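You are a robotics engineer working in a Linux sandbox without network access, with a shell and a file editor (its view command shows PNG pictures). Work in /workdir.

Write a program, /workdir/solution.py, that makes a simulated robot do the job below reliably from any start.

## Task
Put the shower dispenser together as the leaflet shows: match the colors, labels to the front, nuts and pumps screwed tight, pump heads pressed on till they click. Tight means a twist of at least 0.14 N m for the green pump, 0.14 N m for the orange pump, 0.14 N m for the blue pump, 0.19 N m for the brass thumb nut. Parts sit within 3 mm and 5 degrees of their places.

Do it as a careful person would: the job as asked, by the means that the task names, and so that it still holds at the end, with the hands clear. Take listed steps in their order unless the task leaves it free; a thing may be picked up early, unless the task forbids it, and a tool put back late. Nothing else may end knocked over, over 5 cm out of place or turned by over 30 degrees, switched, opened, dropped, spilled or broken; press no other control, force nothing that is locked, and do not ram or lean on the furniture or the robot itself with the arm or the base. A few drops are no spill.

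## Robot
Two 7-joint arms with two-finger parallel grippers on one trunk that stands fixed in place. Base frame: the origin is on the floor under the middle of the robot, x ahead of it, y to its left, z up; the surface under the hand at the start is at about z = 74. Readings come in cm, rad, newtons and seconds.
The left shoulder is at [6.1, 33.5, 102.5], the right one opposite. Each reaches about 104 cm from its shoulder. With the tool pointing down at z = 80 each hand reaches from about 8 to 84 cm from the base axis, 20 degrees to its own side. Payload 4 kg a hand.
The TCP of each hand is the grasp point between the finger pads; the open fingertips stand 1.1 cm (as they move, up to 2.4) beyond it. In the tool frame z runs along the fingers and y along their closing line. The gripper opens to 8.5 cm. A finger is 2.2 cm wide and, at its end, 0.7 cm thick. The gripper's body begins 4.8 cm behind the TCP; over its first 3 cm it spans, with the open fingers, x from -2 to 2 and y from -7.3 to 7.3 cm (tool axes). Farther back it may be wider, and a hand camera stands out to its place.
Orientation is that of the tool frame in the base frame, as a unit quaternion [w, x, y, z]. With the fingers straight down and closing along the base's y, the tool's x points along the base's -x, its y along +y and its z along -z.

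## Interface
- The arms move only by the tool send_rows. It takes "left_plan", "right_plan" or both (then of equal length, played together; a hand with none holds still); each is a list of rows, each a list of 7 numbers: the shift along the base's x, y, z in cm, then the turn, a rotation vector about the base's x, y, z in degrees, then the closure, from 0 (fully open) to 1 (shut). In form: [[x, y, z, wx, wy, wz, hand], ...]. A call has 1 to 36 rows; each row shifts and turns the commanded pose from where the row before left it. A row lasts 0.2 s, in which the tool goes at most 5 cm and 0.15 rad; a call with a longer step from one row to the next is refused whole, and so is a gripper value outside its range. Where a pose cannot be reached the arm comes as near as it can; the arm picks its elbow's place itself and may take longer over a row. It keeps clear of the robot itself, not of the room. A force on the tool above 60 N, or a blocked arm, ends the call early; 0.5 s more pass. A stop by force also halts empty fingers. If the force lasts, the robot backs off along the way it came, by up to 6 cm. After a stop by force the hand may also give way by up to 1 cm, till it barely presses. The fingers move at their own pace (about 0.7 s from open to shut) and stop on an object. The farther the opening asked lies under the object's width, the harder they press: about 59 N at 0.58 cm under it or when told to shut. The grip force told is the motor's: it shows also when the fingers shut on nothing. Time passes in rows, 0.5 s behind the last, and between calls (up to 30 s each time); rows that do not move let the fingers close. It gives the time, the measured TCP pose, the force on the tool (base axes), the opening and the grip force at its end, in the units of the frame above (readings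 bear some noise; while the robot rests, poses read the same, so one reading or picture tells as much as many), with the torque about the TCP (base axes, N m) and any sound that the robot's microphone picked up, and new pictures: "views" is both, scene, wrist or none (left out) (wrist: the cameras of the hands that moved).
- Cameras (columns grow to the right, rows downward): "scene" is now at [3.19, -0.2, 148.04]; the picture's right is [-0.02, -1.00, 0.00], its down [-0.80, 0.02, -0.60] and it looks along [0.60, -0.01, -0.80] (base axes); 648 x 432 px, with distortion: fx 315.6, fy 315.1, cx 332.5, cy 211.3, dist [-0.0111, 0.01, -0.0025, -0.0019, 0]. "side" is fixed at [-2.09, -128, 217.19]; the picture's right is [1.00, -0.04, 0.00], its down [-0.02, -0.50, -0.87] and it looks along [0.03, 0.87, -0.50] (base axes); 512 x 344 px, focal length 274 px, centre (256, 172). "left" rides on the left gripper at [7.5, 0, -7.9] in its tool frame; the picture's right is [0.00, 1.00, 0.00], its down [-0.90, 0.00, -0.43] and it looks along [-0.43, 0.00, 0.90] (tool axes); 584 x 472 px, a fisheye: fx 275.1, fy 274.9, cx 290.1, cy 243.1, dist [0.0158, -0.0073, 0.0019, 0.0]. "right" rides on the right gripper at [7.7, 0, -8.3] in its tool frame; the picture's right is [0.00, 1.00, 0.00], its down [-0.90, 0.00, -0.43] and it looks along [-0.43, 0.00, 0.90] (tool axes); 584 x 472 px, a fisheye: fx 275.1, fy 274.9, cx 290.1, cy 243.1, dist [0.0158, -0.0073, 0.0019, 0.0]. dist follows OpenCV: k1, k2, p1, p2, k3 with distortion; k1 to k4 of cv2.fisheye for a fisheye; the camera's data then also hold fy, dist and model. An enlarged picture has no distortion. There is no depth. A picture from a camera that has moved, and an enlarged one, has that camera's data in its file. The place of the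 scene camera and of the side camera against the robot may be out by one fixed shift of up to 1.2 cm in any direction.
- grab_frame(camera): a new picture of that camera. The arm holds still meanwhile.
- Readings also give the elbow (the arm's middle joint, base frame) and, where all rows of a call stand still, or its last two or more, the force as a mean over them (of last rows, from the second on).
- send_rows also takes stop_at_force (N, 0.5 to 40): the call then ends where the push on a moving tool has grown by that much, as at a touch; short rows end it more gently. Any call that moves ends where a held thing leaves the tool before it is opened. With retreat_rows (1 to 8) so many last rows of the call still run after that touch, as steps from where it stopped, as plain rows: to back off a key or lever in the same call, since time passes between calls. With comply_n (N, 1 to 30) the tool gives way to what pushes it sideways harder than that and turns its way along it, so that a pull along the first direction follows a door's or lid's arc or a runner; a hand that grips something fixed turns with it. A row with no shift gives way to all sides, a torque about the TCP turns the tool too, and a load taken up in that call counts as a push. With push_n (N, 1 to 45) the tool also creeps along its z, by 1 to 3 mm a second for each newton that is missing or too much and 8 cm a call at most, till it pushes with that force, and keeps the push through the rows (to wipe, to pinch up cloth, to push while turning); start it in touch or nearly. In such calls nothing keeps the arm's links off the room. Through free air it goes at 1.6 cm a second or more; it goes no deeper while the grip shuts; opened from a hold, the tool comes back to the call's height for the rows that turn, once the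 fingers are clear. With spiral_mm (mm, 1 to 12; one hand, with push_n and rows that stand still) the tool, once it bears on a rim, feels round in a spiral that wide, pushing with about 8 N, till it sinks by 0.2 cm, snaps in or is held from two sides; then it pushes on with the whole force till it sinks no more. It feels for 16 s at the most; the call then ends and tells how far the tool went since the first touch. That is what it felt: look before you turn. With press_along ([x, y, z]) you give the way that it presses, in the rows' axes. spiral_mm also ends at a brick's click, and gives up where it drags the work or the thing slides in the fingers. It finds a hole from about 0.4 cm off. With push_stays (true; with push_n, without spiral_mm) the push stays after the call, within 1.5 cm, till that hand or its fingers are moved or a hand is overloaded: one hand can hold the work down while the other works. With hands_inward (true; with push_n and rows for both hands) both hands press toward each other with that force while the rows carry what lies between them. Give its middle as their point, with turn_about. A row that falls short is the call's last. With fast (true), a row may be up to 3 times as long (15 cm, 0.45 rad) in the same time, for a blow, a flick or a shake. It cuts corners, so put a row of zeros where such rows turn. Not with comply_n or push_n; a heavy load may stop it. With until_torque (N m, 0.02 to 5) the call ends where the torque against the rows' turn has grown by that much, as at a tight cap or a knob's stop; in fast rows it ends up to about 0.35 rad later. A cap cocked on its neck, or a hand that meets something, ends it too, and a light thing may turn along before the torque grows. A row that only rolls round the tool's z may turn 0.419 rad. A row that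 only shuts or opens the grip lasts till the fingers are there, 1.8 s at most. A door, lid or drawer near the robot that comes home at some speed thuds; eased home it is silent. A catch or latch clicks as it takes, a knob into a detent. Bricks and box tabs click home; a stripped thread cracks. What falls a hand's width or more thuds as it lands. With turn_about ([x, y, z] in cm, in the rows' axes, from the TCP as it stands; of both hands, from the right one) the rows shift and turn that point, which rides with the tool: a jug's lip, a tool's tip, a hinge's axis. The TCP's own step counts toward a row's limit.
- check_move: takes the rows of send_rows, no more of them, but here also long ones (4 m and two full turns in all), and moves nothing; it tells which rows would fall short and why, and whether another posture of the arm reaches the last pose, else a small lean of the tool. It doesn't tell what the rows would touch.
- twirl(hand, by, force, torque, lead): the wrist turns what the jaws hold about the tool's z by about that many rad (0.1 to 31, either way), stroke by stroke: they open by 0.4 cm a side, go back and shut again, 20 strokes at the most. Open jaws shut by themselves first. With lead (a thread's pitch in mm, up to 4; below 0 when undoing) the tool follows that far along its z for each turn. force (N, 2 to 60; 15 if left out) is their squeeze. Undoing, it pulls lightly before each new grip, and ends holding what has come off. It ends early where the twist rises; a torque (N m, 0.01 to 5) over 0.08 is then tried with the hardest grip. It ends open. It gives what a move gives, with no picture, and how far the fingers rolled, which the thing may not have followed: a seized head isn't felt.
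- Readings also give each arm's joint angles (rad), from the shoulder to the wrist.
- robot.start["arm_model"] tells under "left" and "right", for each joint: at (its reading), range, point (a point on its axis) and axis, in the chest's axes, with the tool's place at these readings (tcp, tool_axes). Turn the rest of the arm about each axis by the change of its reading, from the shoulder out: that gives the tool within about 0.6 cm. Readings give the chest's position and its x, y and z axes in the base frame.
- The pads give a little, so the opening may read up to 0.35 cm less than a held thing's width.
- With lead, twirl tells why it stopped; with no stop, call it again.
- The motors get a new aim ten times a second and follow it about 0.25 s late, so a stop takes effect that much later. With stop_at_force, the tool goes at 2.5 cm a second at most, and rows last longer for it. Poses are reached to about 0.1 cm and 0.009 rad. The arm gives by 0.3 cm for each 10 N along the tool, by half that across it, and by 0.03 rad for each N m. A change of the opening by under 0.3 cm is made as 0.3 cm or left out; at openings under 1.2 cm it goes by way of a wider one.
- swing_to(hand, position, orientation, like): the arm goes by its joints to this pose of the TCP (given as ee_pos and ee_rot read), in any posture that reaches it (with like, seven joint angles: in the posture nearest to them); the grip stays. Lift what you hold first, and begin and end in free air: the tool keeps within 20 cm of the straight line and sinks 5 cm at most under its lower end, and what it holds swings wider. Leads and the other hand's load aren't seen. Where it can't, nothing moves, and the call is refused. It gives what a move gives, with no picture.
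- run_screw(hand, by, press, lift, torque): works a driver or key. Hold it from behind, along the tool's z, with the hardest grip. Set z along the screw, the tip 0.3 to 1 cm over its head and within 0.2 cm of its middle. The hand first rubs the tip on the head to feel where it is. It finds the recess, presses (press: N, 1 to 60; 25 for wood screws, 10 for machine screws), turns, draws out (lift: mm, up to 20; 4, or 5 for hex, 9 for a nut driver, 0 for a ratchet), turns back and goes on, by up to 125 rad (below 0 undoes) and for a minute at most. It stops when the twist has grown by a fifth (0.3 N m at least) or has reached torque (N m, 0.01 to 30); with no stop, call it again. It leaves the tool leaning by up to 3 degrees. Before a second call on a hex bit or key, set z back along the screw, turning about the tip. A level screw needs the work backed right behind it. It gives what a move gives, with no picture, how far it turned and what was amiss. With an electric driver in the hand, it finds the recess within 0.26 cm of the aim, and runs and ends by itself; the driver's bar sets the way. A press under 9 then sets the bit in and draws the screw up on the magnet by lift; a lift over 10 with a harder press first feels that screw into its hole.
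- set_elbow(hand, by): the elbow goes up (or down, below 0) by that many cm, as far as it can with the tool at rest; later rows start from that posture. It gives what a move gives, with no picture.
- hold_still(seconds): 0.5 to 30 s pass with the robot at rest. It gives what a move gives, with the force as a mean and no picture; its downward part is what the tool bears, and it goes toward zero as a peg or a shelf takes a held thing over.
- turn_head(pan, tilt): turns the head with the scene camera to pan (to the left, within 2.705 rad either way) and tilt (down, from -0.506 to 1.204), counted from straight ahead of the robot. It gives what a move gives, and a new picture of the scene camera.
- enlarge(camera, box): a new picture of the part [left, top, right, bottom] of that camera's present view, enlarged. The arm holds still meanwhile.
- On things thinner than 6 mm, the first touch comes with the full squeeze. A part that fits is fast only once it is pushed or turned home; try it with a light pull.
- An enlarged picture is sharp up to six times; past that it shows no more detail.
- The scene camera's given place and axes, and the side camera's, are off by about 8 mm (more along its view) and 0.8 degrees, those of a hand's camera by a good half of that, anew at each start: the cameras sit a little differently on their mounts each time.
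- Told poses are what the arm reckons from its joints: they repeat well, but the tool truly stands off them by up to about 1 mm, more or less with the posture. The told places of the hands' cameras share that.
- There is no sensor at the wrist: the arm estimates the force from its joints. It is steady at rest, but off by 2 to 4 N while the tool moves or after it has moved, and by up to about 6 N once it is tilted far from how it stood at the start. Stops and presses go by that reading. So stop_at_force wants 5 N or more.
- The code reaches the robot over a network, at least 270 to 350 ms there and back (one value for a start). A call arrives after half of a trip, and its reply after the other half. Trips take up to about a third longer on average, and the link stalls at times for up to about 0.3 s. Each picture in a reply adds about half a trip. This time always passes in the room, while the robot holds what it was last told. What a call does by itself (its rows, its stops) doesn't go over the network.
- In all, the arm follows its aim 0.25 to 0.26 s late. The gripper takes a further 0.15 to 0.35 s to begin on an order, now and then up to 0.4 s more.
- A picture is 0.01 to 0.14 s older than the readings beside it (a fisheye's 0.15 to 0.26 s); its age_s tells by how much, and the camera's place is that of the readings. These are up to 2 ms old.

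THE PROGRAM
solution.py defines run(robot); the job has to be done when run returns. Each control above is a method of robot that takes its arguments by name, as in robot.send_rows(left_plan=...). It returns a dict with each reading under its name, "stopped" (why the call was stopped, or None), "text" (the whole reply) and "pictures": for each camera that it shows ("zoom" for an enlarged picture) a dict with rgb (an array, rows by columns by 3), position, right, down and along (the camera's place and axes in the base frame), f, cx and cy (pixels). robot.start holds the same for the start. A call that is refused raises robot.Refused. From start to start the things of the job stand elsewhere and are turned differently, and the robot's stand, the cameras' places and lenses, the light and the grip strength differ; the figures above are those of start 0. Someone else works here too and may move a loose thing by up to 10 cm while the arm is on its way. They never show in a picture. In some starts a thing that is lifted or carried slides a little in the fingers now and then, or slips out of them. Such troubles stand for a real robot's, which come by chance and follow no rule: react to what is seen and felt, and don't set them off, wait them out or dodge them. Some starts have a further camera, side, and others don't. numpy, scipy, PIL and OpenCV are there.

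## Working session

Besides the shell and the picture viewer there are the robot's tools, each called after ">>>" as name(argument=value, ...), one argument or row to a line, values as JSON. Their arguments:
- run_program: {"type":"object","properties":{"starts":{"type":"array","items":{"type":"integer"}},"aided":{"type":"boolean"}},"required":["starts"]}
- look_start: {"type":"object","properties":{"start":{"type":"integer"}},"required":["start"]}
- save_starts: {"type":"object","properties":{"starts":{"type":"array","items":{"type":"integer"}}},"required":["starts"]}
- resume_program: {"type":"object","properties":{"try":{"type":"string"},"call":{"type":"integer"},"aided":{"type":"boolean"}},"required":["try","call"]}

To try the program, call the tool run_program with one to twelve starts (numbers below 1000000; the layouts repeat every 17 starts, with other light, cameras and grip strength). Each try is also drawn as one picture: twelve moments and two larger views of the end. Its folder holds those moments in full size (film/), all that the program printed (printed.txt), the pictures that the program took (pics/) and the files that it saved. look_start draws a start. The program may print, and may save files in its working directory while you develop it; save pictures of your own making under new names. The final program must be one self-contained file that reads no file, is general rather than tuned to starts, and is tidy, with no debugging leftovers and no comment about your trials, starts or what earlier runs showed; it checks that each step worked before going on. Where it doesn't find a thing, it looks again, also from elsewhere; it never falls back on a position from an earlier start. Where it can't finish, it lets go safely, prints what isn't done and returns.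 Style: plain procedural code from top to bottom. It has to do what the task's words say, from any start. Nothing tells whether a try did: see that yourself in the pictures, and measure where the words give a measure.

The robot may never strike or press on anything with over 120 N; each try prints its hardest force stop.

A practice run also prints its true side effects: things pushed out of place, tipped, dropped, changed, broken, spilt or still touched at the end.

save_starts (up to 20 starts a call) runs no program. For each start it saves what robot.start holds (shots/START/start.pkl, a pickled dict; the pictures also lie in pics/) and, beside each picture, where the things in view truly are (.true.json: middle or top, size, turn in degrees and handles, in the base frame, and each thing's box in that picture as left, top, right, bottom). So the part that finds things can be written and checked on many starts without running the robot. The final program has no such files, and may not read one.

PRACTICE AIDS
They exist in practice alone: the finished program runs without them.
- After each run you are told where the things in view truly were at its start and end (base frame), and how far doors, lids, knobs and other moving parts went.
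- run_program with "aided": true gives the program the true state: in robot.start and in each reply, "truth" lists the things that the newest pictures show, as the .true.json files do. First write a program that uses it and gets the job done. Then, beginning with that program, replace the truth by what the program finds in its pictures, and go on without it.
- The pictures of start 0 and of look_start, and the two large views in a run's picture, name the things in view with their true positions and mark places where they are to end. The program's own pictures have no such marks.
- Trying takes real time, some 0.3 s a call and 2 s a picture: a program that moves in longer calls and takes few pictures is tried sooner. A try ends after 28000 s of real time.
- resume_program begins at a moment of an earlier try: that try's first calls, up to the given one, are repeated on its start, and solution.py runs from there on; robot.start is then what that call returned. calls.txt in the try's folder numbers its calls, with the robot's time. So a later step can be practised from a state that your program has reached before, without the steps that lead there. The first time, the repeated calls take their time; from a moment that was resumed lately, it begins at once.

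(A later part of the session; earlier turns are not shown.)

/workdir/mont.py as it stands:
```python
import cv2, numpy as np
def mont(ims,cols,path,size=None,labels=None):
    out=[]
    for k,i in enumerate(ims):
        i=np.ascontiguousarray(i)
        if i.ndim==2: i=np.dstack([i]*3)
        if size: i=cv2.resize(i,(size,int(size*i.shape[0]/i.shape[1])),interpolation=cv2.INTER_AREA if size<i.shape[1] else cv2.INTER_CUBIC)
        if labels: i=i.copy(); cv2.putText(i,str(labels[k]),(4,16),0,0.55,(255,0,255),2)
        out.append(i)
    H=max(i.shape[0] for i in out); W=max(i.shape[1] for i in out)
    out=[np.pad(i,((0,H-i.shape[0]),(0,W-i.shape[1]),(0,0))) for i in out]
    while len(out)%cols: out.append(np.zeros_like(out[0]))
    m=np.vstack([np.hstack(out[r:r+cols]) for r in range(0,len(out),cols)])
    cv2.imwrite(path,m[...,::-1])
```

```bash
cd /workdir; ls; ls src runs; wc -l src/*; cat src/10_base.py src/20_motion.py
```

```text
aid.py
ba.py
cal.pkl
cal2.pkl
d0_left.npy
d0_right.npy
d1.py
d1_right.npy
d2.py
d3.py
d4.py
d5.py
d6.py
d7.py
d8.py
dev.py
g.pkl
geo.py
lib0.py
log003.pkl
log004.pkl
m1.py
m2.py
m3.py
m4.py
m5.py
m6.py
mont.py
o1.txt
o2.txt
pics
runs
sets.pkl
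shots
solution.py
src
start0
survey.pkl
t1.py
t2.py
t3.py
t4.py
truthmount.pkl
runs:
002_start0
003_start0
004_start0
005_start0
005_start1
005_start10
005_start11
005_start2
005_start3
005_start4
005_start5
005_start6
005_start7
005_start8
005_start9
006_start0
007_start0
008_start0
009_start0

src:
10_base.py
20_motion.py
25_parts.py
30_fit.py
35_camera.py
40_find.py
  153 src/10_base.py
  134 src/20_motion.py
   43 src/25_parts.py
  102 src/30_fit.py
   71 src/35_camera.py
   96 src/40_find.py
  599 total
import cv2
import numpy as np
from scipy.spatial import cKDTree
from scipy.spatial.transform import Rotation

UP = np.array([0.0, 0.0, 1.0])


# ---------------------------------------------------------------- poses (4 x 4 matrices, cm)

def pose(position=(0, 0, 0), yaw=0.0, turn=None):
    """A pose from a position and either a yaw in degrees or a rotation vector."""
    m = np.eye(4)
    m[:3, :3] = Rotation.from_rotvec(np.radians(yaw) * UP if turn is None else turn).as_matrix()
    m[:3, 3] = position
    return m


def apply(m, points):
    return np.asarray(points, float) @ m[:3, :3].T + m[:3, 3]


def inverse(m):
    return np.linalg.inv(m)


def nudge(m, step):
    """The pose shifted by step[:3] and turned about its own origin by step[3:], in outer axes."""
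    out = pose(m[:3, 3] + step[:3], turn=step[3:])
    out[:3, :3] = out[:3, :3] @ m[:3, :3]
    return out


def difference(a, b):
    """The step that takes pose b to pose a."""
    return np.r_[a[:3, 3] - b[:3, 3], Rotation.from_matrix(a[:3, :3] @ b[:3, :3].T).as_rotvec()]


def yaw_of(m):
    return np.degrees(np.arctan2(m[1, 0] - m[0, 1], m[0, 0] + m[1, 1]))


def lean_of(m):
    return np.degrees(np.arccos(np.clip(m[2, 2], -1, 1)))


def wrap(degrees, period=360.0):
    return (degrees + period / 2) % period - period / 2


def unit(v):
    return v / np.maximum(np.linalg.norm(v, axis=-1, keepdims=True), 1e-9)


# ---------------------------------------------------------------- shapes

def prism(z0, z1, hx, hy=None, corner=None, at=(0, 0), frame=None, edges="tbs"):
    """An upright prism on a rounded rectangle; with hx alone, a cylinder.
    edges names those that show: t top, b bottom, s sides."""
    hy, corner = (hx, hx) if hy is None else (hy, corner or 0.0)
    place = (np.eye(4) if frame is None else frame) @ pose((*at, (z0 + z1) / 2))
    return {"place": place, "back": inverse(place), "half": np.array([hx, hy, (z1 - z0) / 2]),
            "corner": corner, "edges": edges}


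def outline(part, step):
    """Points and tangents round a prism's cross-section."""
    r = part["corner"]
    a, b = part["half"][:2] - r
    points, tangents = [], []
    for k, (sx, sy) in enumerate([(1, 1), (-1, 1), (-1, -1), (1, -1)]):
        if r > 0:
            n = max(int(np.pi / 2 * r / step), 3 if a + b == 0 else 1)
            angle = (k + (np.arange(n) + 0.5) / n) * np.pi / 2
            points.append(np.c_[sx * a + r * np.cos(angle), sy * b + r * np.sin(angle)])
            tangents.append(np.c_[-np.sin(angle), np.cos(angle)])
        run = np.array([-sy, 0.0] if k % 2 == 0 else [0.0, sx])
        length = 2 * (a if k % 2 == 0 else b)
        n = int(np.ceil(length / step))
        if n:
            start = np.array([sx * a, sy * b]) + r * np.array([run[1], -run[0]])
            points.append(start + np.outer((np.arange(n) + 0.5) / n * length, run))
            tangents.append(np.tile(run, (n, 1)))
    return np.pad(np.vstack(points), ((0, 0), (0, 1))), np.pad(np.vstack(tangents), ((0, 0), (0, 1)))


def make_shape(solids, holes=(), step=0.3):
    points, tangents = [np.zeros((0, 3))], [np.zeros((0, 3))]
    for part in [*solids, *holes]:
        rim, run = outline(part, step)
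        for letter, sign in (("t", 1), ("b", -1)):
            if letter in part["edges"]:
                points.append(apply(part["place"], rim + sign * part["half"] * UP))
                tangents.append(run @ part["place"][:3, :3].T)
    return {"solids": solids, "holes": holes, "step": step,
            "points": np.vstack(points), "tangents": np.vstack(tangents)}


def prism_distance(part, points):
    q = np.abs(apply(part["back"], points)) - part["half"] + [part["corner"], part["corner"], 0]
    x, y, z = q[..., 0], q[..., 1], q[..., 2]
    flat = np.hypot(np.maximum(x, 0), np.maximum(y, 0)) + np.minimum(np.maximum(x, y), 0) - part["corner"]
    return np.hypot(np.maximum(flat, 0), np.maximum(z, 0)) + np.minimum(np.maximum(flat, z), 0)


def distance(shape, points):
    """Signed distance from points (in the shape's frame) to the shape."""
    d = np.min([prism_distance(part, points) for part in shape["solids"]], axis=0)
    for hole in shape["holes"]:
        wider = dict(hole, half=hole["half"] + [0, 0, 0.05])
        d = np.maximum(d, -prism_distance(wider, points))
    return d


RAY = np.r_[0.0, np.geomspace(0.08, 14.0, 26)]


def hidden(things, points, eye):
    """Which points are hidden from the eye by any of the things, given as (shape, pose)."""
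    along = points[:, None] + unit(eye - points)[:, None] * RAY[:, None]
    out = np.zeros(len(points), bool)
    for shape, place in things:
        out |= distance(shape, apply(inverse(place), along)).min(axis=1) < -0.015
    return out


def visible_edges(shape, eye):
    """Points and tangents of the edges that an eye (in the shape's frame) sees, and which are outlines."""
    points, tangents = [shape["points"]], [shape["tangents"]]
    for part in shape["solids"]:
        if "s" not in part["edges"]:
            continue
        ex, ey, _ = apply(part["back"], eye)
        r = part["corner"]
        centres = (part["half"][:2] - r) * np.array([[1, 1], [-1, 1], [-1, -1], [1, -1]])
        away = centres - [ex, ey]
        span = np.linalg.norm(away, axis=1)
        if span.min() < r + 0.2 or (abs(ex) < part["half"][0] and abs(ey) < part["half"][1]):
            continue
        bearing = np.arctan2(away[:, 1], away[:, 0])
        n = max(int(2 * part["half"][2] / shape["step"]), 2)
        heights = ((np.arange(n) + 0.5) / n * 2 - 1) * part["half"][2]
        for side in (1, -1):
            touch = bearing + side * np.arcsin(r / span)
            k = np.argmax(side * wrap(touch - np.arctan2(-ey, -ex), 2 * np.pi))
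            spot = centres[k] + side * r * np.array([-np.sin(touch[k]), np.cos(touch[k])])
            points.append(apply(part["place"], np.c_[np.tile(spot, (n, 1)), heights]))
            tangents.append(np.tile(part["place"][:3, 2], (n, 1)))
    points, tangents = np.vstack(points), np.vstack(tangents)
    keep = ~hidden([(shape, np.eye(4))], points, eye)
    points, tangents = points[keep], tangents[keep]
    beyond = points[:, None] - unit(eye - points)[:, None] * RAY[1:16, None]
    return points, tangents, distance(shape, beyond).min(axis=1) > -0.005


# ---------------------------------------------------------------- the arms

DOWN = np.diag([-1.0, 1.0, -1.0, 1.0])
OPENING = 8.5
state = {"robot": None, "readings": {}, "aim": {}, "grip": {}}


class Trouble(Exception):
    """A step did not go as it should."""


def call(control, **arguments):
    reply = getattr(state["robot"], control)(**arguments)
    if "time" in reply and "left_ee_pos" in reply:
        state["readings"] = reply
    return reply


def reading(hand, name):
    return state["readings"][f"{hand}_{name}"]


def tool_pose(position, yaw):
    """The tool pointing straight down; at yaw 0 its camera is on the robot's side."""
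    return pose(position, yaw) @ DOWN


def measured(hand):
    w, x, y, z = reading(hand, "ee_rot")
    return pose(reading(hand, "ee_pos"), turn=Rotation.from_quat([x, y, z, w]).as_rotvec())


def raised(m, height):
    return nudge(m, np.r_[height * UP, 0, 0, 0])


def at_height(m, z):
    return raised(m, z - m[2, 3])


def closure(gap):
    return float(np.clip(1 - gap / OPENING, 0, 1))


def fingertip(gap):
    """How far the fingertips stand beyond the TCP at this opening."""
    return np.sqrt(5.75 ** 2 - (gap / 2 - 0.55) ** 2) - 3.3


def wrist_turn(hand, target):
    """The turn about the vertical to the target that leaves the wrist joint nearest its middle,
    and the joint's angle after it (degrees)."""
    model = state["robot"].start["arm_model"][hand]
    sense = -np.sign(np.dot(model["axis"][6], np.subtract(model["tcp"], model["point"][6])))
    here = state["aim"][hand]
    bearings = [np.degrees(np.arctan2(*(m[:2, 3] - model["point"][1][:2])[::-1])) for m in (here, target)]
    wound = sense * np.degrees(reading(hand, "joint angles")[6]) - wrap(bearings[1] - bearings[0])
    after = wrap(wound + yaw_of(target @ DOWN) - yaw_of(here @ DOWN))
    return after - wound, after


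def rows_between(a, b, spin, grip, step):
    """Rows from pose a to pose b that turn about the vertical by spin on the way."""
    lean = difference(b, pose(yaw=spin) @ a)[3:]
    shift = b[:3, 3] - a[:3, 3]
    count = max(np.linalg.norm(shift) / step, np.hypot(np.radians(spin), np.linalg.norm(lean)) / 0.14, 1)
    count = int(np.ceil(count - 1e-6))
    poses = [nudge(nudge(a, np.r_[shift * t, np.radians(spin * t) * UP]),
                   np.r_[0, 0, 0, pose(yaw=spin * (t - 1))[:3, :3] @ lean * t])
             for t in np.arange(count + 1) / count]
    steps = [difference(after, before) for before, after in zip(poses, poses[1:])]
    return [[*map(float, s[:3]), *map(float, np.degrees(s[3:])), grip] for s in steps]


def send(hand, rows, **options):
    """Plays rows. Where they end early or the hand feels its way, the aim is taken from the readings."""
    for first in range(0, len(rows), 36):
        reply = call("send_rows", **{f"{hand}_plan": rows[first:first + 36]}, **options)
        if reply["stopped"] or "push_n" in options or "comply_n" in options:
            state["aim"][hand] = measured(hand)
            break
        for row in rows[first:first + 36]:
            state["aim"][hand] = nudge(state["aim"][hand], np.r_[row[:3], np.radians(row[3:6])])
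    return reply


def move(hand, *targets, step=4.5, unwind=None, **options):
    """Moves through the targets in straight lines; on the way to the one numbered unwind, the wrist
    may turn the long way round. Gives the reason for an early stop, if any."""
    rows, here = [], state["aim"][hand]
    for number, target in enumerate(targets):
        spin = wrap(yaw_of(target @ DOWN) - yaw_of(here @ DOWN))
        if number == unwind:
            spin = wrist_turn(hand, target)[0]
        if np.abs(difference(target, here)).max() > 1e-4 or abs(spin) > 1:
            rows += rows_between(here, target, spin, state["grip"][hand], step)
        here = target
    return send(hand, rows, **options)["stopped"] if rows else None


def set_grip(hand, gap):
    state["grip"][hand] = closure(gap)
    send(hand, [[0, 0, 0, 0, 0, 0, state["grip"][hand]]])
    return reading(hand, "finger_gap")


def travel(hand, target, height=100.0):
    here = state["aim"][hand]
    top = max(height, min(here[2, 3], target[2, 3]))
    return move(hand, at_height(here, max(top, here[2, 3])), at_height(target, max(top, target[2, 3])), target, unwind=1)


def shoulder(hand):
    return np.add(state["robot"].start["chest position"], state["robot"].start["arm_model"][hand]["point"][1])


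def slack(hand, m):
    """How much farther than to this pose the arm could stretch, in cm."""
    model = state["robot"].start["arm_model"][hand]
    upper, fore, palm = np.linalg.norm(np.diff([*model["point"][1:6:2], model["tcp"]], axis=0), axis=1)
    return upper + fore - np.linalg.norm(m[:3, 3] - palm * m[:3, 2] - shoulder(hand))


def leaned(hand, m, pivot=0.0, margin=1.5):
    """The pose, leaned about a point this far beyond the TCP as much as the arm needs to reach it."""
    centre = apply(m, pivot * UP)
    axis = unit(np.cross(m[:3, 3] - shoulder(hand), UP))
    for angle in np.radians(np.arange(0, 45, 0.5)):
        out = pose(centre, turn=angle * axis) @ pose(-centre) @ m
        if slack(hand, out) >= margin:
            break
    return out
```

```bash
cd /workdir; cat src/25_parts.py src/30_fit.py
```

```text
# ---------------------------------------------------------------- the parts (origin at the foot, front toward -y)

TABLE = 74.0
COLOURS = ("green", "orange", "blue")
POCKETS = (-6.2, 0.0, 6.2)
STUDS = (-11.2, 11.2)
FLOOR, RIM, POST, STUD = 0.8, 2.8, 11.2, 13.2
BOTTLE_HEIGHT, BAR_HEIGHT, STAND_HEIGHT, STEM = 13.2, 0.9, 10.0, 4.1
ALONG_Y = pose(turn=(np.pi / 2, 0, 0))

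SHAPES = {
    "holder": make_shape(
        [prism(0, RIM, 12.77, 3.57)]
        + [prism(RIM, POST, 0.78, at=(x, 0), edges="ts") for x in STUDS]
        + [prism(POST, STUD, 0.29, at=(x, 0), edges="ts") for x in STUDS],
        [prism(FLOOR, RIM, 2.52, 2.52, at=(x, 0), edges="t") for x in POCKETS], step=0.4),
    "bottle": make_shape(
        [prism(0.1, 9.65, 2.4, 2.4, 0.6), prism(9.65, 10, 2.0, 2.0, 0.5, edges=""),
         prism(10, BOTTLE_HEIGHT, 1.12, edges="ts")],
        [prism(10, BOTTLE_HEIGHT, 0.88, edges="t")]),
    "bar": make_shape(
        [prism(0, BAR_HEIGHT, 12.8, 2.2)],
        [prism(0, BAR_HEIGHT, 1.355, at=(x, 0)) for x in POCKETS]
        + [prism(0, BAR_HEIGHT, 0.33, at=(x, 0), edges="t") for x in STUDS]),
    "nut": make_shape(
        [prism(0, 0.37, 0.68, edges=""), prism(0.37, 1.4, 1.27, edges="bs"), prism(1.4, 1.5, 1.2, edges="t")],
        [prism(0, 1.5, 0.32, edges="t")], step=0.15),
    "pump": make_shape(
        [prism(0, 2.0, 1.56), prism(2.0, 3.05, 0.75, edges="ts"), prism(3.05, STEM - 0.05, 0.37, edges="ts"),
         prism(-1.55, 0, 0.55, edges="s"), prism(-7.8, -1.55, 0.25, edges="bs")], step=0.2),
    "head": make_shape(
        [prism(0, 1.7, 1.14, edges="bs"), prism(1.7, 1.8, 1.07, edges="t"),
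         prism(0.9, 2.6, 0.33, at=(0, 1.43), frame=ALONG_Y, edges="s"),
         prism(0, 1.2, 0.33, frame=pose((0, -2.55, 1.43), turn=(np.radians(103), 0, 0)), edges="ts")], step=0.15),
    "stand": make_shape(
        [prism(0, 0.9, 8.5, 3.5), prism(9.2, STAND_HEIGHT, 8.5, 2.0)]
        + [prism(0.9, 9.2, 0.45, 2.0, at=(x, 0), edges="s") for x in (-8.05, 8.05)], step=0.5),
    "leaflet": make_shape(
        [prism(0, 29.7, 21, 0.2, frame=pose((0, -9.4, 0), turn=(np.radians(-27), 0, 0))),
         prism(0, 27, 21, 0.2, frame=pose((0, 9.4, 0), turn=(np.radians(11), 0, 0)), edges="")], step=1.0),
}


# ---------------------------------------------------------------- pictures and edge fitting

def project(view, points):
    q = apply(inverse(view["camera"]), points)
    return q[..., :2] / np.maximum(q[..., 2:], 0.5) * view["f"] + view["centre"]


def back_project(view, pixels, height):
    """Where the rays through these pixels meet the level plane at this height."""
    pixels = np.asarray(pixels, float)
    rays = np.concatenate([(pixels - view["centre"]) / view["f"], np.ones(pixels.shape[:-1] + (1,))], -1)
    rays = rays @ view["camera"][:3, :3].T
    eye = view["camera"][:3, 3]
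    return eye + rays * (height - eye[2]) / np.minimum(rays[..., 2:], -1e-3)


def sample(image, pixels):
    flat = np.asarray(pixels, np.float32).reshape(-1, 2)
    grid = np.pad(flat, ((0, -len(flat) % 256 + 256), (0, 0))).reshape(-1, 256, 2)
    out = cv2.remap(image, grid, None, cv2.INTER_LINEAR, borderMode=cv2.BORDER_REPLICATE)
    return out.reshape(-1, *image.shape[2:])[:len(flat)].reshape(np.shape(pixels)[:-1] + image.shape[2:])


def in_sight(view, points):
    """Which points lie in the picture and are not behind the gripper."""
    pixels = project(view, points)
    size = np.array(view["rgb"].shape[1::-1])
    depth = (points - view["camera"][:3, 3]) @ view["camera"][:3, 2]
    column, row = np.moveaxis(np.clip(pixels, 0, size - 1).astype(int) // 4, -1, 0)
    return np.all((pixels >= 4) & (pixels <= size - 5), axis=-1) & (depth > 1) & (depth < view["free"][row, column])


def edges_in_view(view, shape, place, others):
    """The shape's edge points (in its own frame) and tangents that should show in the view."""
    eye = view["camera"][:3, 3]
    points, tangents, outer = visible_edges(shape, apply(inverse(place), eye))
    pixels = project(view, apply(place, points))
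    keep = in_sight(view, apply(place, points))
    if outer.any():
        gap = cKDTree(pixels[outer]).query(pixels)[0]
        spacing = shape["step"] * view["f"] / np.linalg.norm(eye - place[:3, 3])
        keep &= outer | (gap > np.hypot(3.0, spacing / 2))
    keep[keep] = ~hidden(others, apply(place, points[keep]), eye)
    return points[keep], tangents[keep]


def match_edges(view, points, tangents, reach):
    """Searches across each edge point, up to reach pixels away, for the edge in the picture.
    Gives its offset, its strength, and how a shift of the point changes the offset."""
    pixels = project(view, points)
    run = unit(project(view, points + 0.02 * tangents) - pixels)
    across = np.c_[run[:, 1], -run[:, 0]]
    offsets = np.arange(-np.ceil(reach) - 1.5, np.ceil(reach) + 1.75, 0.5)
    line = pixels[:, None] + across[:, None] * offsets[:, None]
    profile = np.mean([sample(view["smooth"], line + s * run[:, None]) for s in (-1.5, 0, 1.5)], axis=0)
    slope = np.linalg.norm(profile[:, 2:] - profile[:, :-2], axis=2)
    before, middle, after = slope[:, :-2], slope[:, 1:-1], slope[:, 2:]
    offsets = offsets[2:-2]
    merit = np.sqrt(middle) * (middle >= before) * (middle > after) * np.exp(-0.5 * (offsets / reach) ** 2)
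    at = np.arange(len(points)), merit.argmax(axis=1)
    bend = np.minimum(before[at] - 2 * middle[at] + after[at], -1e-6)
    offset = offsets[at[1]] + np.clip(0.25 * (before[at] - after[at]) / bend, -0.25, 0.25)
    shift = np.stack([np.sum((project(view, points + 0.01 * axis) - pixels) * across, axis=1) / 0.01
                      for axis in np.eye(3)], axis=1)
    return offset, middle[at] * (merit[at] > 0), shift


def fit(shape, start, views, spread, reach, others=(), axes=None):
    """Moves a shape from its start pose onto the edges in the views.
    spread: how far each of the six freedoms may be off (cm, degrees), along axes if given.
    reach: how far to search, in cm. Gives the pose and the share of edge points that it explains."""
    basis = np.kron(np.eye(2), np.eye(3) if axes is None else axes[:3, :3])
    prior = basis @ np.diag(1 / np.maximum(np.r_[spread[:3], np.radians(spread[3:])], 1e-5) ** 2) @ basis.T
    place, share = start, 0.0
    for stage, part in enumerate((1.0, 0.7, 0.5, 0.35, 0.2, 0.1, 0.0, 0.0)):
        if stage % 3 == 0:
            seen = [edges_in_view(view, shape, place, others) for view in views]
        rows, misses, strengths, scales = [], [], [], []
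        for view, (points, tangents) in zip(views, seen):
            if len(points) < 4:
                continue
            points = apply(place, points)
            per_cm = view["f"] / np.median(np.linalg.norm(points - view["camera"][:3, 3], axis=1))
            span = max(part * reach * per_cm, 2.5)
            offset, strength, shift = match_edges(view, points, tangents @ place[:3, :3].T, span)
            rows.append(np.c_[shift, np.cross(points - place[:3, 3], shift)])
            misses.append(offset)
            strengths.append(strength)
            scales.append(np.full(len(offset), span / 4))
        if not rows:
            return start, 0.0
        rows, miss, strength, scale = np.vstack(rows), *map(np.concatenate, (misses, strengths, scales))
        step = np.zeros(6)
        for soften in (3.0, 2.0, 1.0, 1.0):
            weight = strength ** 2 / (strength ** 2 + 36) / (1 + ((miss - rows @ step) / (soften * scale)) ** 2)
            weighted = rows.T * weight / (3 * scale) ** 2
            step = np.linalg.solve(weighted @ rows + prior, weighted @ miss + prior @ difference(start, place))
        place = nudge(place, step)
        share = np.sum((strength > 2.5) & (np.abs(miss - rows @ step) < 1.3)) / max(len(miss), 20)
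    return place, share
```

```bash
cd /workdir; cat src/35_camera.py src/40_find.py; cat dev.py aid.py
```

```text
# ---------------------------------------------------------------- the hand cameras

MOUNT = pose((7.69, 0, -8.31), turn=(0, np.radians(-25.5), 0)) @ pose(yaw=90)
WIDE, NEAR, HELD, FINGERS = [90, 5, 490, 405], [140, 50, 440, 350], [170, 130, 410, 370], [120, 250, 460, 460]
FINGER_OUTLINE = np.array([
    [[1.004, -4.994, 0.864], [1.032, -4.325, 0.818]], [[0.644, -4.258, 1.035], [-0.682, -4.256, 1.025]],
    [[-1.043, -4.255, 0.607], [-1.050, -4.255, -2.591]], [[1.129, -4.911, -0.133], [1.134, -4.892, 0.460]],
    [[0.912, -1.512, -4.834], [0.907, -0.789, -4.832]], [[0.917, -0.718, -4.859], [0.915, -0.065, -5.034]],
    [[-1.025, -4.418, -2.993], [-1.252, -3.247, -4.331]]])
mounts = {}


def gripper_boxes(gap):
    """The gripper as boxes (lowest and highest corner) in the tool frame."""
    half, tip = gap / 2, fingertip(gap)
    side = np.array([[[-1.15, half, tip - 3.8], [1.15, half + 0.75, tip + 0.05]],
                     [[-1.2, half + 0.7, tip - 3.8], [1.2, half + 1.45, tip - 0.9]],
                     [[-2.0, half - 0.2, tip - 6.5], [2.0, half + 3.1, tip - 3.8]],
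                     [[-2.0, 1.3, -12.0], [2.0, 7.0, tip - 6.0]]])
    mirrored = np.sort(side * [1, -1, 1], axis=1)
    return np.vstack([side, mirrored, [[[-1.0, -4.0, -12.0], [1.0, 4.0, -4.7]]]])


def make_view(picture, tool, mount, gap):
    """A picture with its camera's pose and, for every fourth pixel, the depth at which the gripper blocks it."""
    rgb = picture["rgb"]
    centre = np.array([picture["cx"], picture["cy"]])
    pixels = np.stack(np.meshgrid(np.arange(2, rgb.shape[1] + 2, 4), np.arange(2, rgb.shape[0] + 2, 4)), -1)
    rays = np.dstack([(pixels - centre) / picture["f"], np.ones(pixels.shape[:2])]) @ mount[:3, :3].T + 1e-9
    free = np.full(pixels.shape[:2], 1e3, np.float32)
    for box in gripper_boxes(gap):
        low, high = (box[0] - mount[:3, 3]) / rays, (box[1] - mount[:3, 3]) / rays
        enter, leave = np.minimum(low, high).max(axis=2), np.maximum(low, high).min(axis=2)
        free = np.where((enter < leave) & (enter > 0), np.minimum(free, enter), free)
    return {"rgb": rgb, "smooth": cv2.GaussianBlur(rgb.astype(np.float32), (0, 0), 0.7), "f": picture["f"],
            "centre": centre, "camera": tool @ mount, "free": cv2.erode(free, np.ones((3, 3)))}


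def look(hand, box):
    picture = call("enlarge", camera=hand, box=box)["pictures"]["zoom"]
    return make_view(picture, measured(hand), mounts.get(hand, MOUNT), reading(hand, "finger_gap"))


def find_mount(view):
    """The camera's true pose in the tool frame, from the outline of the wide open gripper in its picture,
    and the share of that outline which fits."""
    ends = np.vstack([FINGER_OUTLINE, FINGER_OUTLINE[:, ::-1] * [1, -1, 1]])
    runs = np.repeat(ends[:, 1] - ends[:, 0], 8, axis=0)
    points = np.repeat(ends[:, 0], 8, axis=0) + runs * np.tile((np.arange(8) + 0.5) / 8, len(ends))[:, None]
    tangents = unit(runs)
    view = dict(view, camera=MOUNT)
    run = unit(project(view, points + 0.02 * tangents) - project(view, points))
    outward = 4 * np.c_[run[:, 1], -run[:, 0]]
    shifts = np.mgrid[-1:1.01:0.08, -1:1.01:0.08, -2.2:2.21:0.12].reshape(3, -1).T @ MOUNT[:3, :3].T
    pixels = project(view, points - shifts[:, None])
    light = cv2.GaussianBlur(np.minimum(view["rgb"].max(axis=2), 110).astype(np.float32), (0, 0), 2.5)
    contrast = (sample(light, pixels + outward) - sample(light, pixels - outward)).mean(axis=1)
    mount = nudge(MOUNT, np.r_[shifts[contrast.argmax()], 0, 0, 0])
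    for reach, tilt in ((5, 0.001), (4, 0.002), (3, 0.004), (2.5, 0.008), (2.5, 0.012), (2.5, 0.012)):
        prior = np.diag([0, 0, 0, 1, 9, 1]) / tilt ** 2
        miss, strength, shift = match_edges(dict(view, camera=mount), points, tangents, reach)
        rows = -np.c_[shift, np.cross(points - mount[:3, 3], shift)]
        step = np.zeros(6)
        for _ in range(5):
            weighted = rows.T * (strength > 6) / (1 + ((miss - rows @ step) / (reach / 5)) ** 2)
            step = np.linalg.solve(weighted @ rows + prior + 1e-3 * np.eye(6),
                                   weighted @ miss + prior @ difference(MOUNT, mount))
        mount = nudge(mount, step)
    return mount, np.mean((strength > 6) & (np.abs(miss) < 0.8))


# ---------------------------------------------------------------- finding things

CELL = 0.3
TABLE_TOP = np.array([[30.0, -56.0], [92.0, 56.0]])
HUES = {"green": (125, 35), "orange": (25, 12), "blue": (212, 25), "brass": (43, 11), "wood": (31, 9)}
TINTS = {"holder": "white", "leaflet": "white", "stand": "wood", "bar": "dark", "head": "dark", "nut": "brass"}
SYMMETRY = {"holder": 180, "leaflet": 360, "stand": 180, "bar": 180, "head": 360, "nut": 0, "bottle": 90, "pump": 0}


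def ramp(x, low, high):
    return np.clip((x - low) / (high - low), 0, 1)


def likeness(view, tint):
    """For each pixel, how much its colour is like the tint, from 0 to 1."""
    if tint in view:
        return view[tint]
    soft = cv2.GaussianBlur(view["smooth"], (0, 0), 1.0)
    hue, saturation, value = cv2.split(cv2.cvtColor(soft, cv2.COLOR_RGB2HSV))
    table = np.dstack([*np.mgrid[36:70, -42:42], np.full((34, 84), TABLE)])
    shown = sample(soft, project(view, table))[in_sight(view, table)]
    ratio = np.log((soft + 8) / (np.median(shown if len(shown) > 20 else soft.reshape(-1, 3), axis=0) + 8))
    light = ratio.mean(axis=2)
    grey = np.maximum(ramp(np.abs(1.5 * (ratio[..., 1] - light)), 0.03, 0.06), ramp(-light, 1.0, 1.4))
    grey *= 1 - ramp(saturation, 0.28, 0.45) * ramp(value, 30, 60)
    if tint == "dark":
        like = grey * ramp(-light, 0.05, 0.3)
    elif tint == "white":
        like = grey * ramp(light, -0.3, 0.0)
    else:
        middle, width = HUES[tint]
        like = ramp(np.abs(hue - middle), 1.3 * width, 0.7 * width) * ramp(saturation, 0.22, 0.4) * ramp(value, 12, 30)
        if tint == "brass":
            like = np.maximum(like, 0.7 * grey * ramp(light, 0.05, 0.2))
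    view[tint] = like.astype(np.float32)
    return view[tint]


def level_maps(views, tint, grid, height):
    """The views laid onto a level plane and averaged: edge directions (as doubled angles) and likeness."""
    points = np.dstack([grid, np.full(grid.shape[:2], height)])
    total, count = np.zeros((3, *grid.shape[:2]), np.float32), np.full(grid.shape[:2], 0.3, np.float32)
    for view in views:
        pixels = project(view, points)
        shown = cv2.erode(in_sight(view, points).astype(np.uint8), np.ones((3, 3)))
        flat = cv2.GaussianBlur(sample(view["smooth"], pixels), (0, 0), 0.6)
        gx, gy = (cv2.Sobel(flat, cv2.CV_32F, *order, scale=1 / 8) for order in ((0, 1), (1, 0)))
        power = np.sum(gx ** 2 + gy ** 2, axis=2) + 40
        total += shown * np.stack([np.sum(gx ** 2 - gy ** 2, axis=2) / power, np.sum(2 * gx * gy, axis=2) / power,
                                   sample(likeness(view, tint), pixels)])
        count += shown
    return total / count


def pattern(shape, rest):
    """What a shape resting in this pose shows to the level maps: points, and their weights on edge
    directions (a complex number) and on likeness."""
    rng = np.random.default_rng(0)
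    points, tangents, _ = visible_edges(shape, apply(inverse(rest), (0, 0, 500)))
    points, tangents = apply(rest, points), tangents @ rest[:3, :3].T
    level = rng.permutation(np.flatnonzero(np.abs(tangents[:, 2]) < 0.3))[:70]
    low, high = apply(rest, shape["points"]).min(axis=0), apply(rest, shape["points"]).max(axis=0)
    cloud = rng.uniform(low - [2, 2, 0], high + [2, 2, 0], (6000, 3))
    cloud[:, 2] = rng.choice(np.linspace(low[2], high[2], 7)[1::2], len(cloud))
    depth = distance(shape, apply(inverse(rest), cloud))
    within = cloud[depth < -0.1][:40]
    around = cloud[(depth > 0.9) & (depth < 1.8) & np.isin(cloud[:, 2], within[:, 2])][:40]
    edge = -(tangents[level, 0] + 1j * tangents[level, 1]) ** 2 / len(level)
    return (np.vstack([points[level], within, around]), np.r_[edge, np.zeros(len(within) + len(around))],
            np.r_[np.zeros(len(level)), np.full(len(within), 1 / len(within)), np.full(len(around), -0.7 / len(around))])


def search(shape, rest, symmetry, tint, views, region, count):
    """The most likely poses, with their scores, of a shape resting somewhere in a region of the table."""
    points, edge, like = pattern(shape, rest)
    radius = np.linalg.norm(points[edge != 0, :2], axis=1).max()
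    pad = int(np.linalg.norm(points[:, :2], axis=1).max() / CELL) + 2
    nx, ny = np.ceil((region[1] - region[0]) / CELL).astype(int)
    grid = region[0] + CELL * np.dstack(np.mgrid[-pad:nx + pad, -pad:ny + pad])
    heights = np.round(points[:, 2] * 2.5) / 2.5
    maps = {z: level_maps(views, tint, grid, z) for z in set(heights)}
    best, best_yaw = np.full((nx, ny), -9.0, np.float32), np.zeros((nx, ny))
    for yaw in np.arange(0, max(symmetry, 1), np.clip(np.degrees(1.4 * CELL / radius), 2, 10)):
        cells = np.round(apply(pose(yaw=yaw), points)[:, :2] / CELL).astype(int) + pad
        turned = edge * np.exp(2j * np.radians(yaw))
        score = np.zeros((nx, ny), np.float32)
        for (i, j), z, weights in zip(cells, heights, np.c_[turned.real, turned.imag, like].astype(np.float32)):
            for channel in np.flatnonzero(weights):
                score += weights[channel] * maps[z][channel, i:i + nx, j:j + ny]
        best_yaw[score > best] = yaw
        best = np.maximum(best, score)
    peaks = np.argwhere(best == cv2.dilate(best, np.ones((15, 15))))
    peaks = peaks[np.argsort(-best[tuple(peaks.T)])[:count]]
    return [(best[i, j], pose((*(region[0] + CELL * np.array([i, j])), 0), best_yaw[i, j]) @ rest) for i, j in peaks]
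import pickle, glob, json, time, os
for f in sorted(glob.glob('/workdir/src/[1-4]*.py')): exec(compile(open(f).read(),f,'exec'))
from mont import mont
def rd_pose(st,h):
    w,x,y,z=st[h+'_ee_rot']; return pose(st[h+'_ee_pos'],turn=Rotation.from_quat([x,y,z,w]).as_rotvec())
def truth0(s):
    T={}
    for f in glob.glob(f'/workdir/shots/{s}/pics/*.true.json'):
        for t in json.load(open(f))['things']: T[(t['name'],tuple(t['centre']))]=t
    return list(T.values())
def tpose(t):
    n=t['name']; k=n.split()[-1]; z=t['foot_top_z'][0]; m=pose((*t['centre'][:2],z),t['yaw'])
    if k=='head': m=m@pose((0,1.3,0))
    if k=='pump': m=m@pose((0,0,7.8))
    c=n.split()[0] if k in('bottle','pump') else None
    return k,c,m
def overlay(view,things,crop=True,size=400,others=()):
    pts=[np.zeros((0,2))]
    for shape,place in things:
        P,T=edges_in_view(view,shape,place,others); pts.append(project(view,apply(place,P)))
    pts=np.vstack(pts); im=view['rgb']; o=np.zeros(2); zoom=1
    if crop and len(pts):
        c=(pts.min(0)+pts.max(0))/2; h=(pts.max(0)-pts.min(0)).max()/2+8
        o=c-h; zoom=size/(2*h)
        im=cv2.warpAffine(im,np.array([[zoom,0,-o[0]*zoom],[0,zoom,-o[1]*zoom]]),(size,size),flags=cv2.INTER_CUBIC)
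    else: im=im.copy()
    for u in (pts-o)*zoom: cv2.circle(im,(int(u[0]*16),int(u[1]*16)),18,(255,0,0) ,-1,cv2.LINE_AA,4)
    return im

import pickle, time
LOG=open('log.txt','w'); PICS=[]; N=[0]
def note(*a):
    LOG.write(' '.join(str(np.round(x,3).tolist()) if isinstance(x,(np.ndarray,np.floating,float)) else str(x) for x in a)+'\n'); LOG.flush()
_call=call
def call(control,**k):
    t=time.time(); r=_call(control,**k); N[0]+=1
    h=k.get('hand') or ('left' if 'left_plan' in k else 'right')
    o={a:b for a,b in k.items() if 'plan' not in a}
    if h+'_plan' in k: o['n']=len(k[h+'_plan']); o['sum']=np.sum(k[h+'_plan'],0)[:6].round(2).tolist()
    if h+'_ee_pos' in r:
        m=measured(h)
        note(N[0],control,h[0],o,'t',r['time'],'real',round(time.time()-t),'p',r[h+'_ee_pos'],'yaw',round(yaw_of(m@DOWN),2),'lean',round(lean_of(m@DOWN),2),'F',r[h+'_ft_force'],'T',r[h+'_torque'],'gap',r[h+'_finger_gap'],r[h+'_grasp_force'],'j7',r[h+'_joint angles'][6],'STOP' if r['stopped'] else '',r['stopped'] or '')
        extra={a:b for a,b in r.items() if not a.startswith(('left','right','chest','head','stopped','text','time','pictures','truth'))}
        if extra: note('     ',extra)
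    elif control!='enlarge': note(N[0],control,r['text'])
    if control in('twirl',) or 'spiral_mm' in k: open('texts.txt','a').write(r['text']+'\n=====\n')
    if 'truth' in r: state['truth']=r['truth']
    return r
def shot(h,name,box=(170,130,410,370)):
    r=call('enlarge',camera=h,box=list(box))
    PICS.append(dict(name=name,hand=h,pic=r['pictures']['zoom'],truth=r.get('truth'),state={k:v for k,v in state['readings'].items() if k not in('pictures','text','truth')}))
    pickle.dump(PICS,open('log.pkl','wb'))
def begin(robot):
    state['robot']=robot; state['readings']=robot.start
    for h in ('left','right'):
        state['aim'][h]=measured(h); state['grip'][h]=0.0 if reading(h,'grasp_force')<5 else 1.0
def settle(h,target,n=2):
    for k in range(n+1):
        call('hold_still',seconds=0.5)
        e=difference(target,measured(h)); note('   err',e[:3],np.degrees(e[3:]))
        if k==n or (np.abs(e[:2]).max()<0.03 and np.degrees(np.abs(e[3:]).max())<0.2): break
        move(h,nudge(state['aim'][h],e))
def best(h,places,yaws):
    return min(yaws,key=lambda y:max(abs(wrist_turn(h,tool_pose(p,y+d))[1]) for p,d in places))
def things(tr): return tr['things'] if isinstance(tr,dict) else tr
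```

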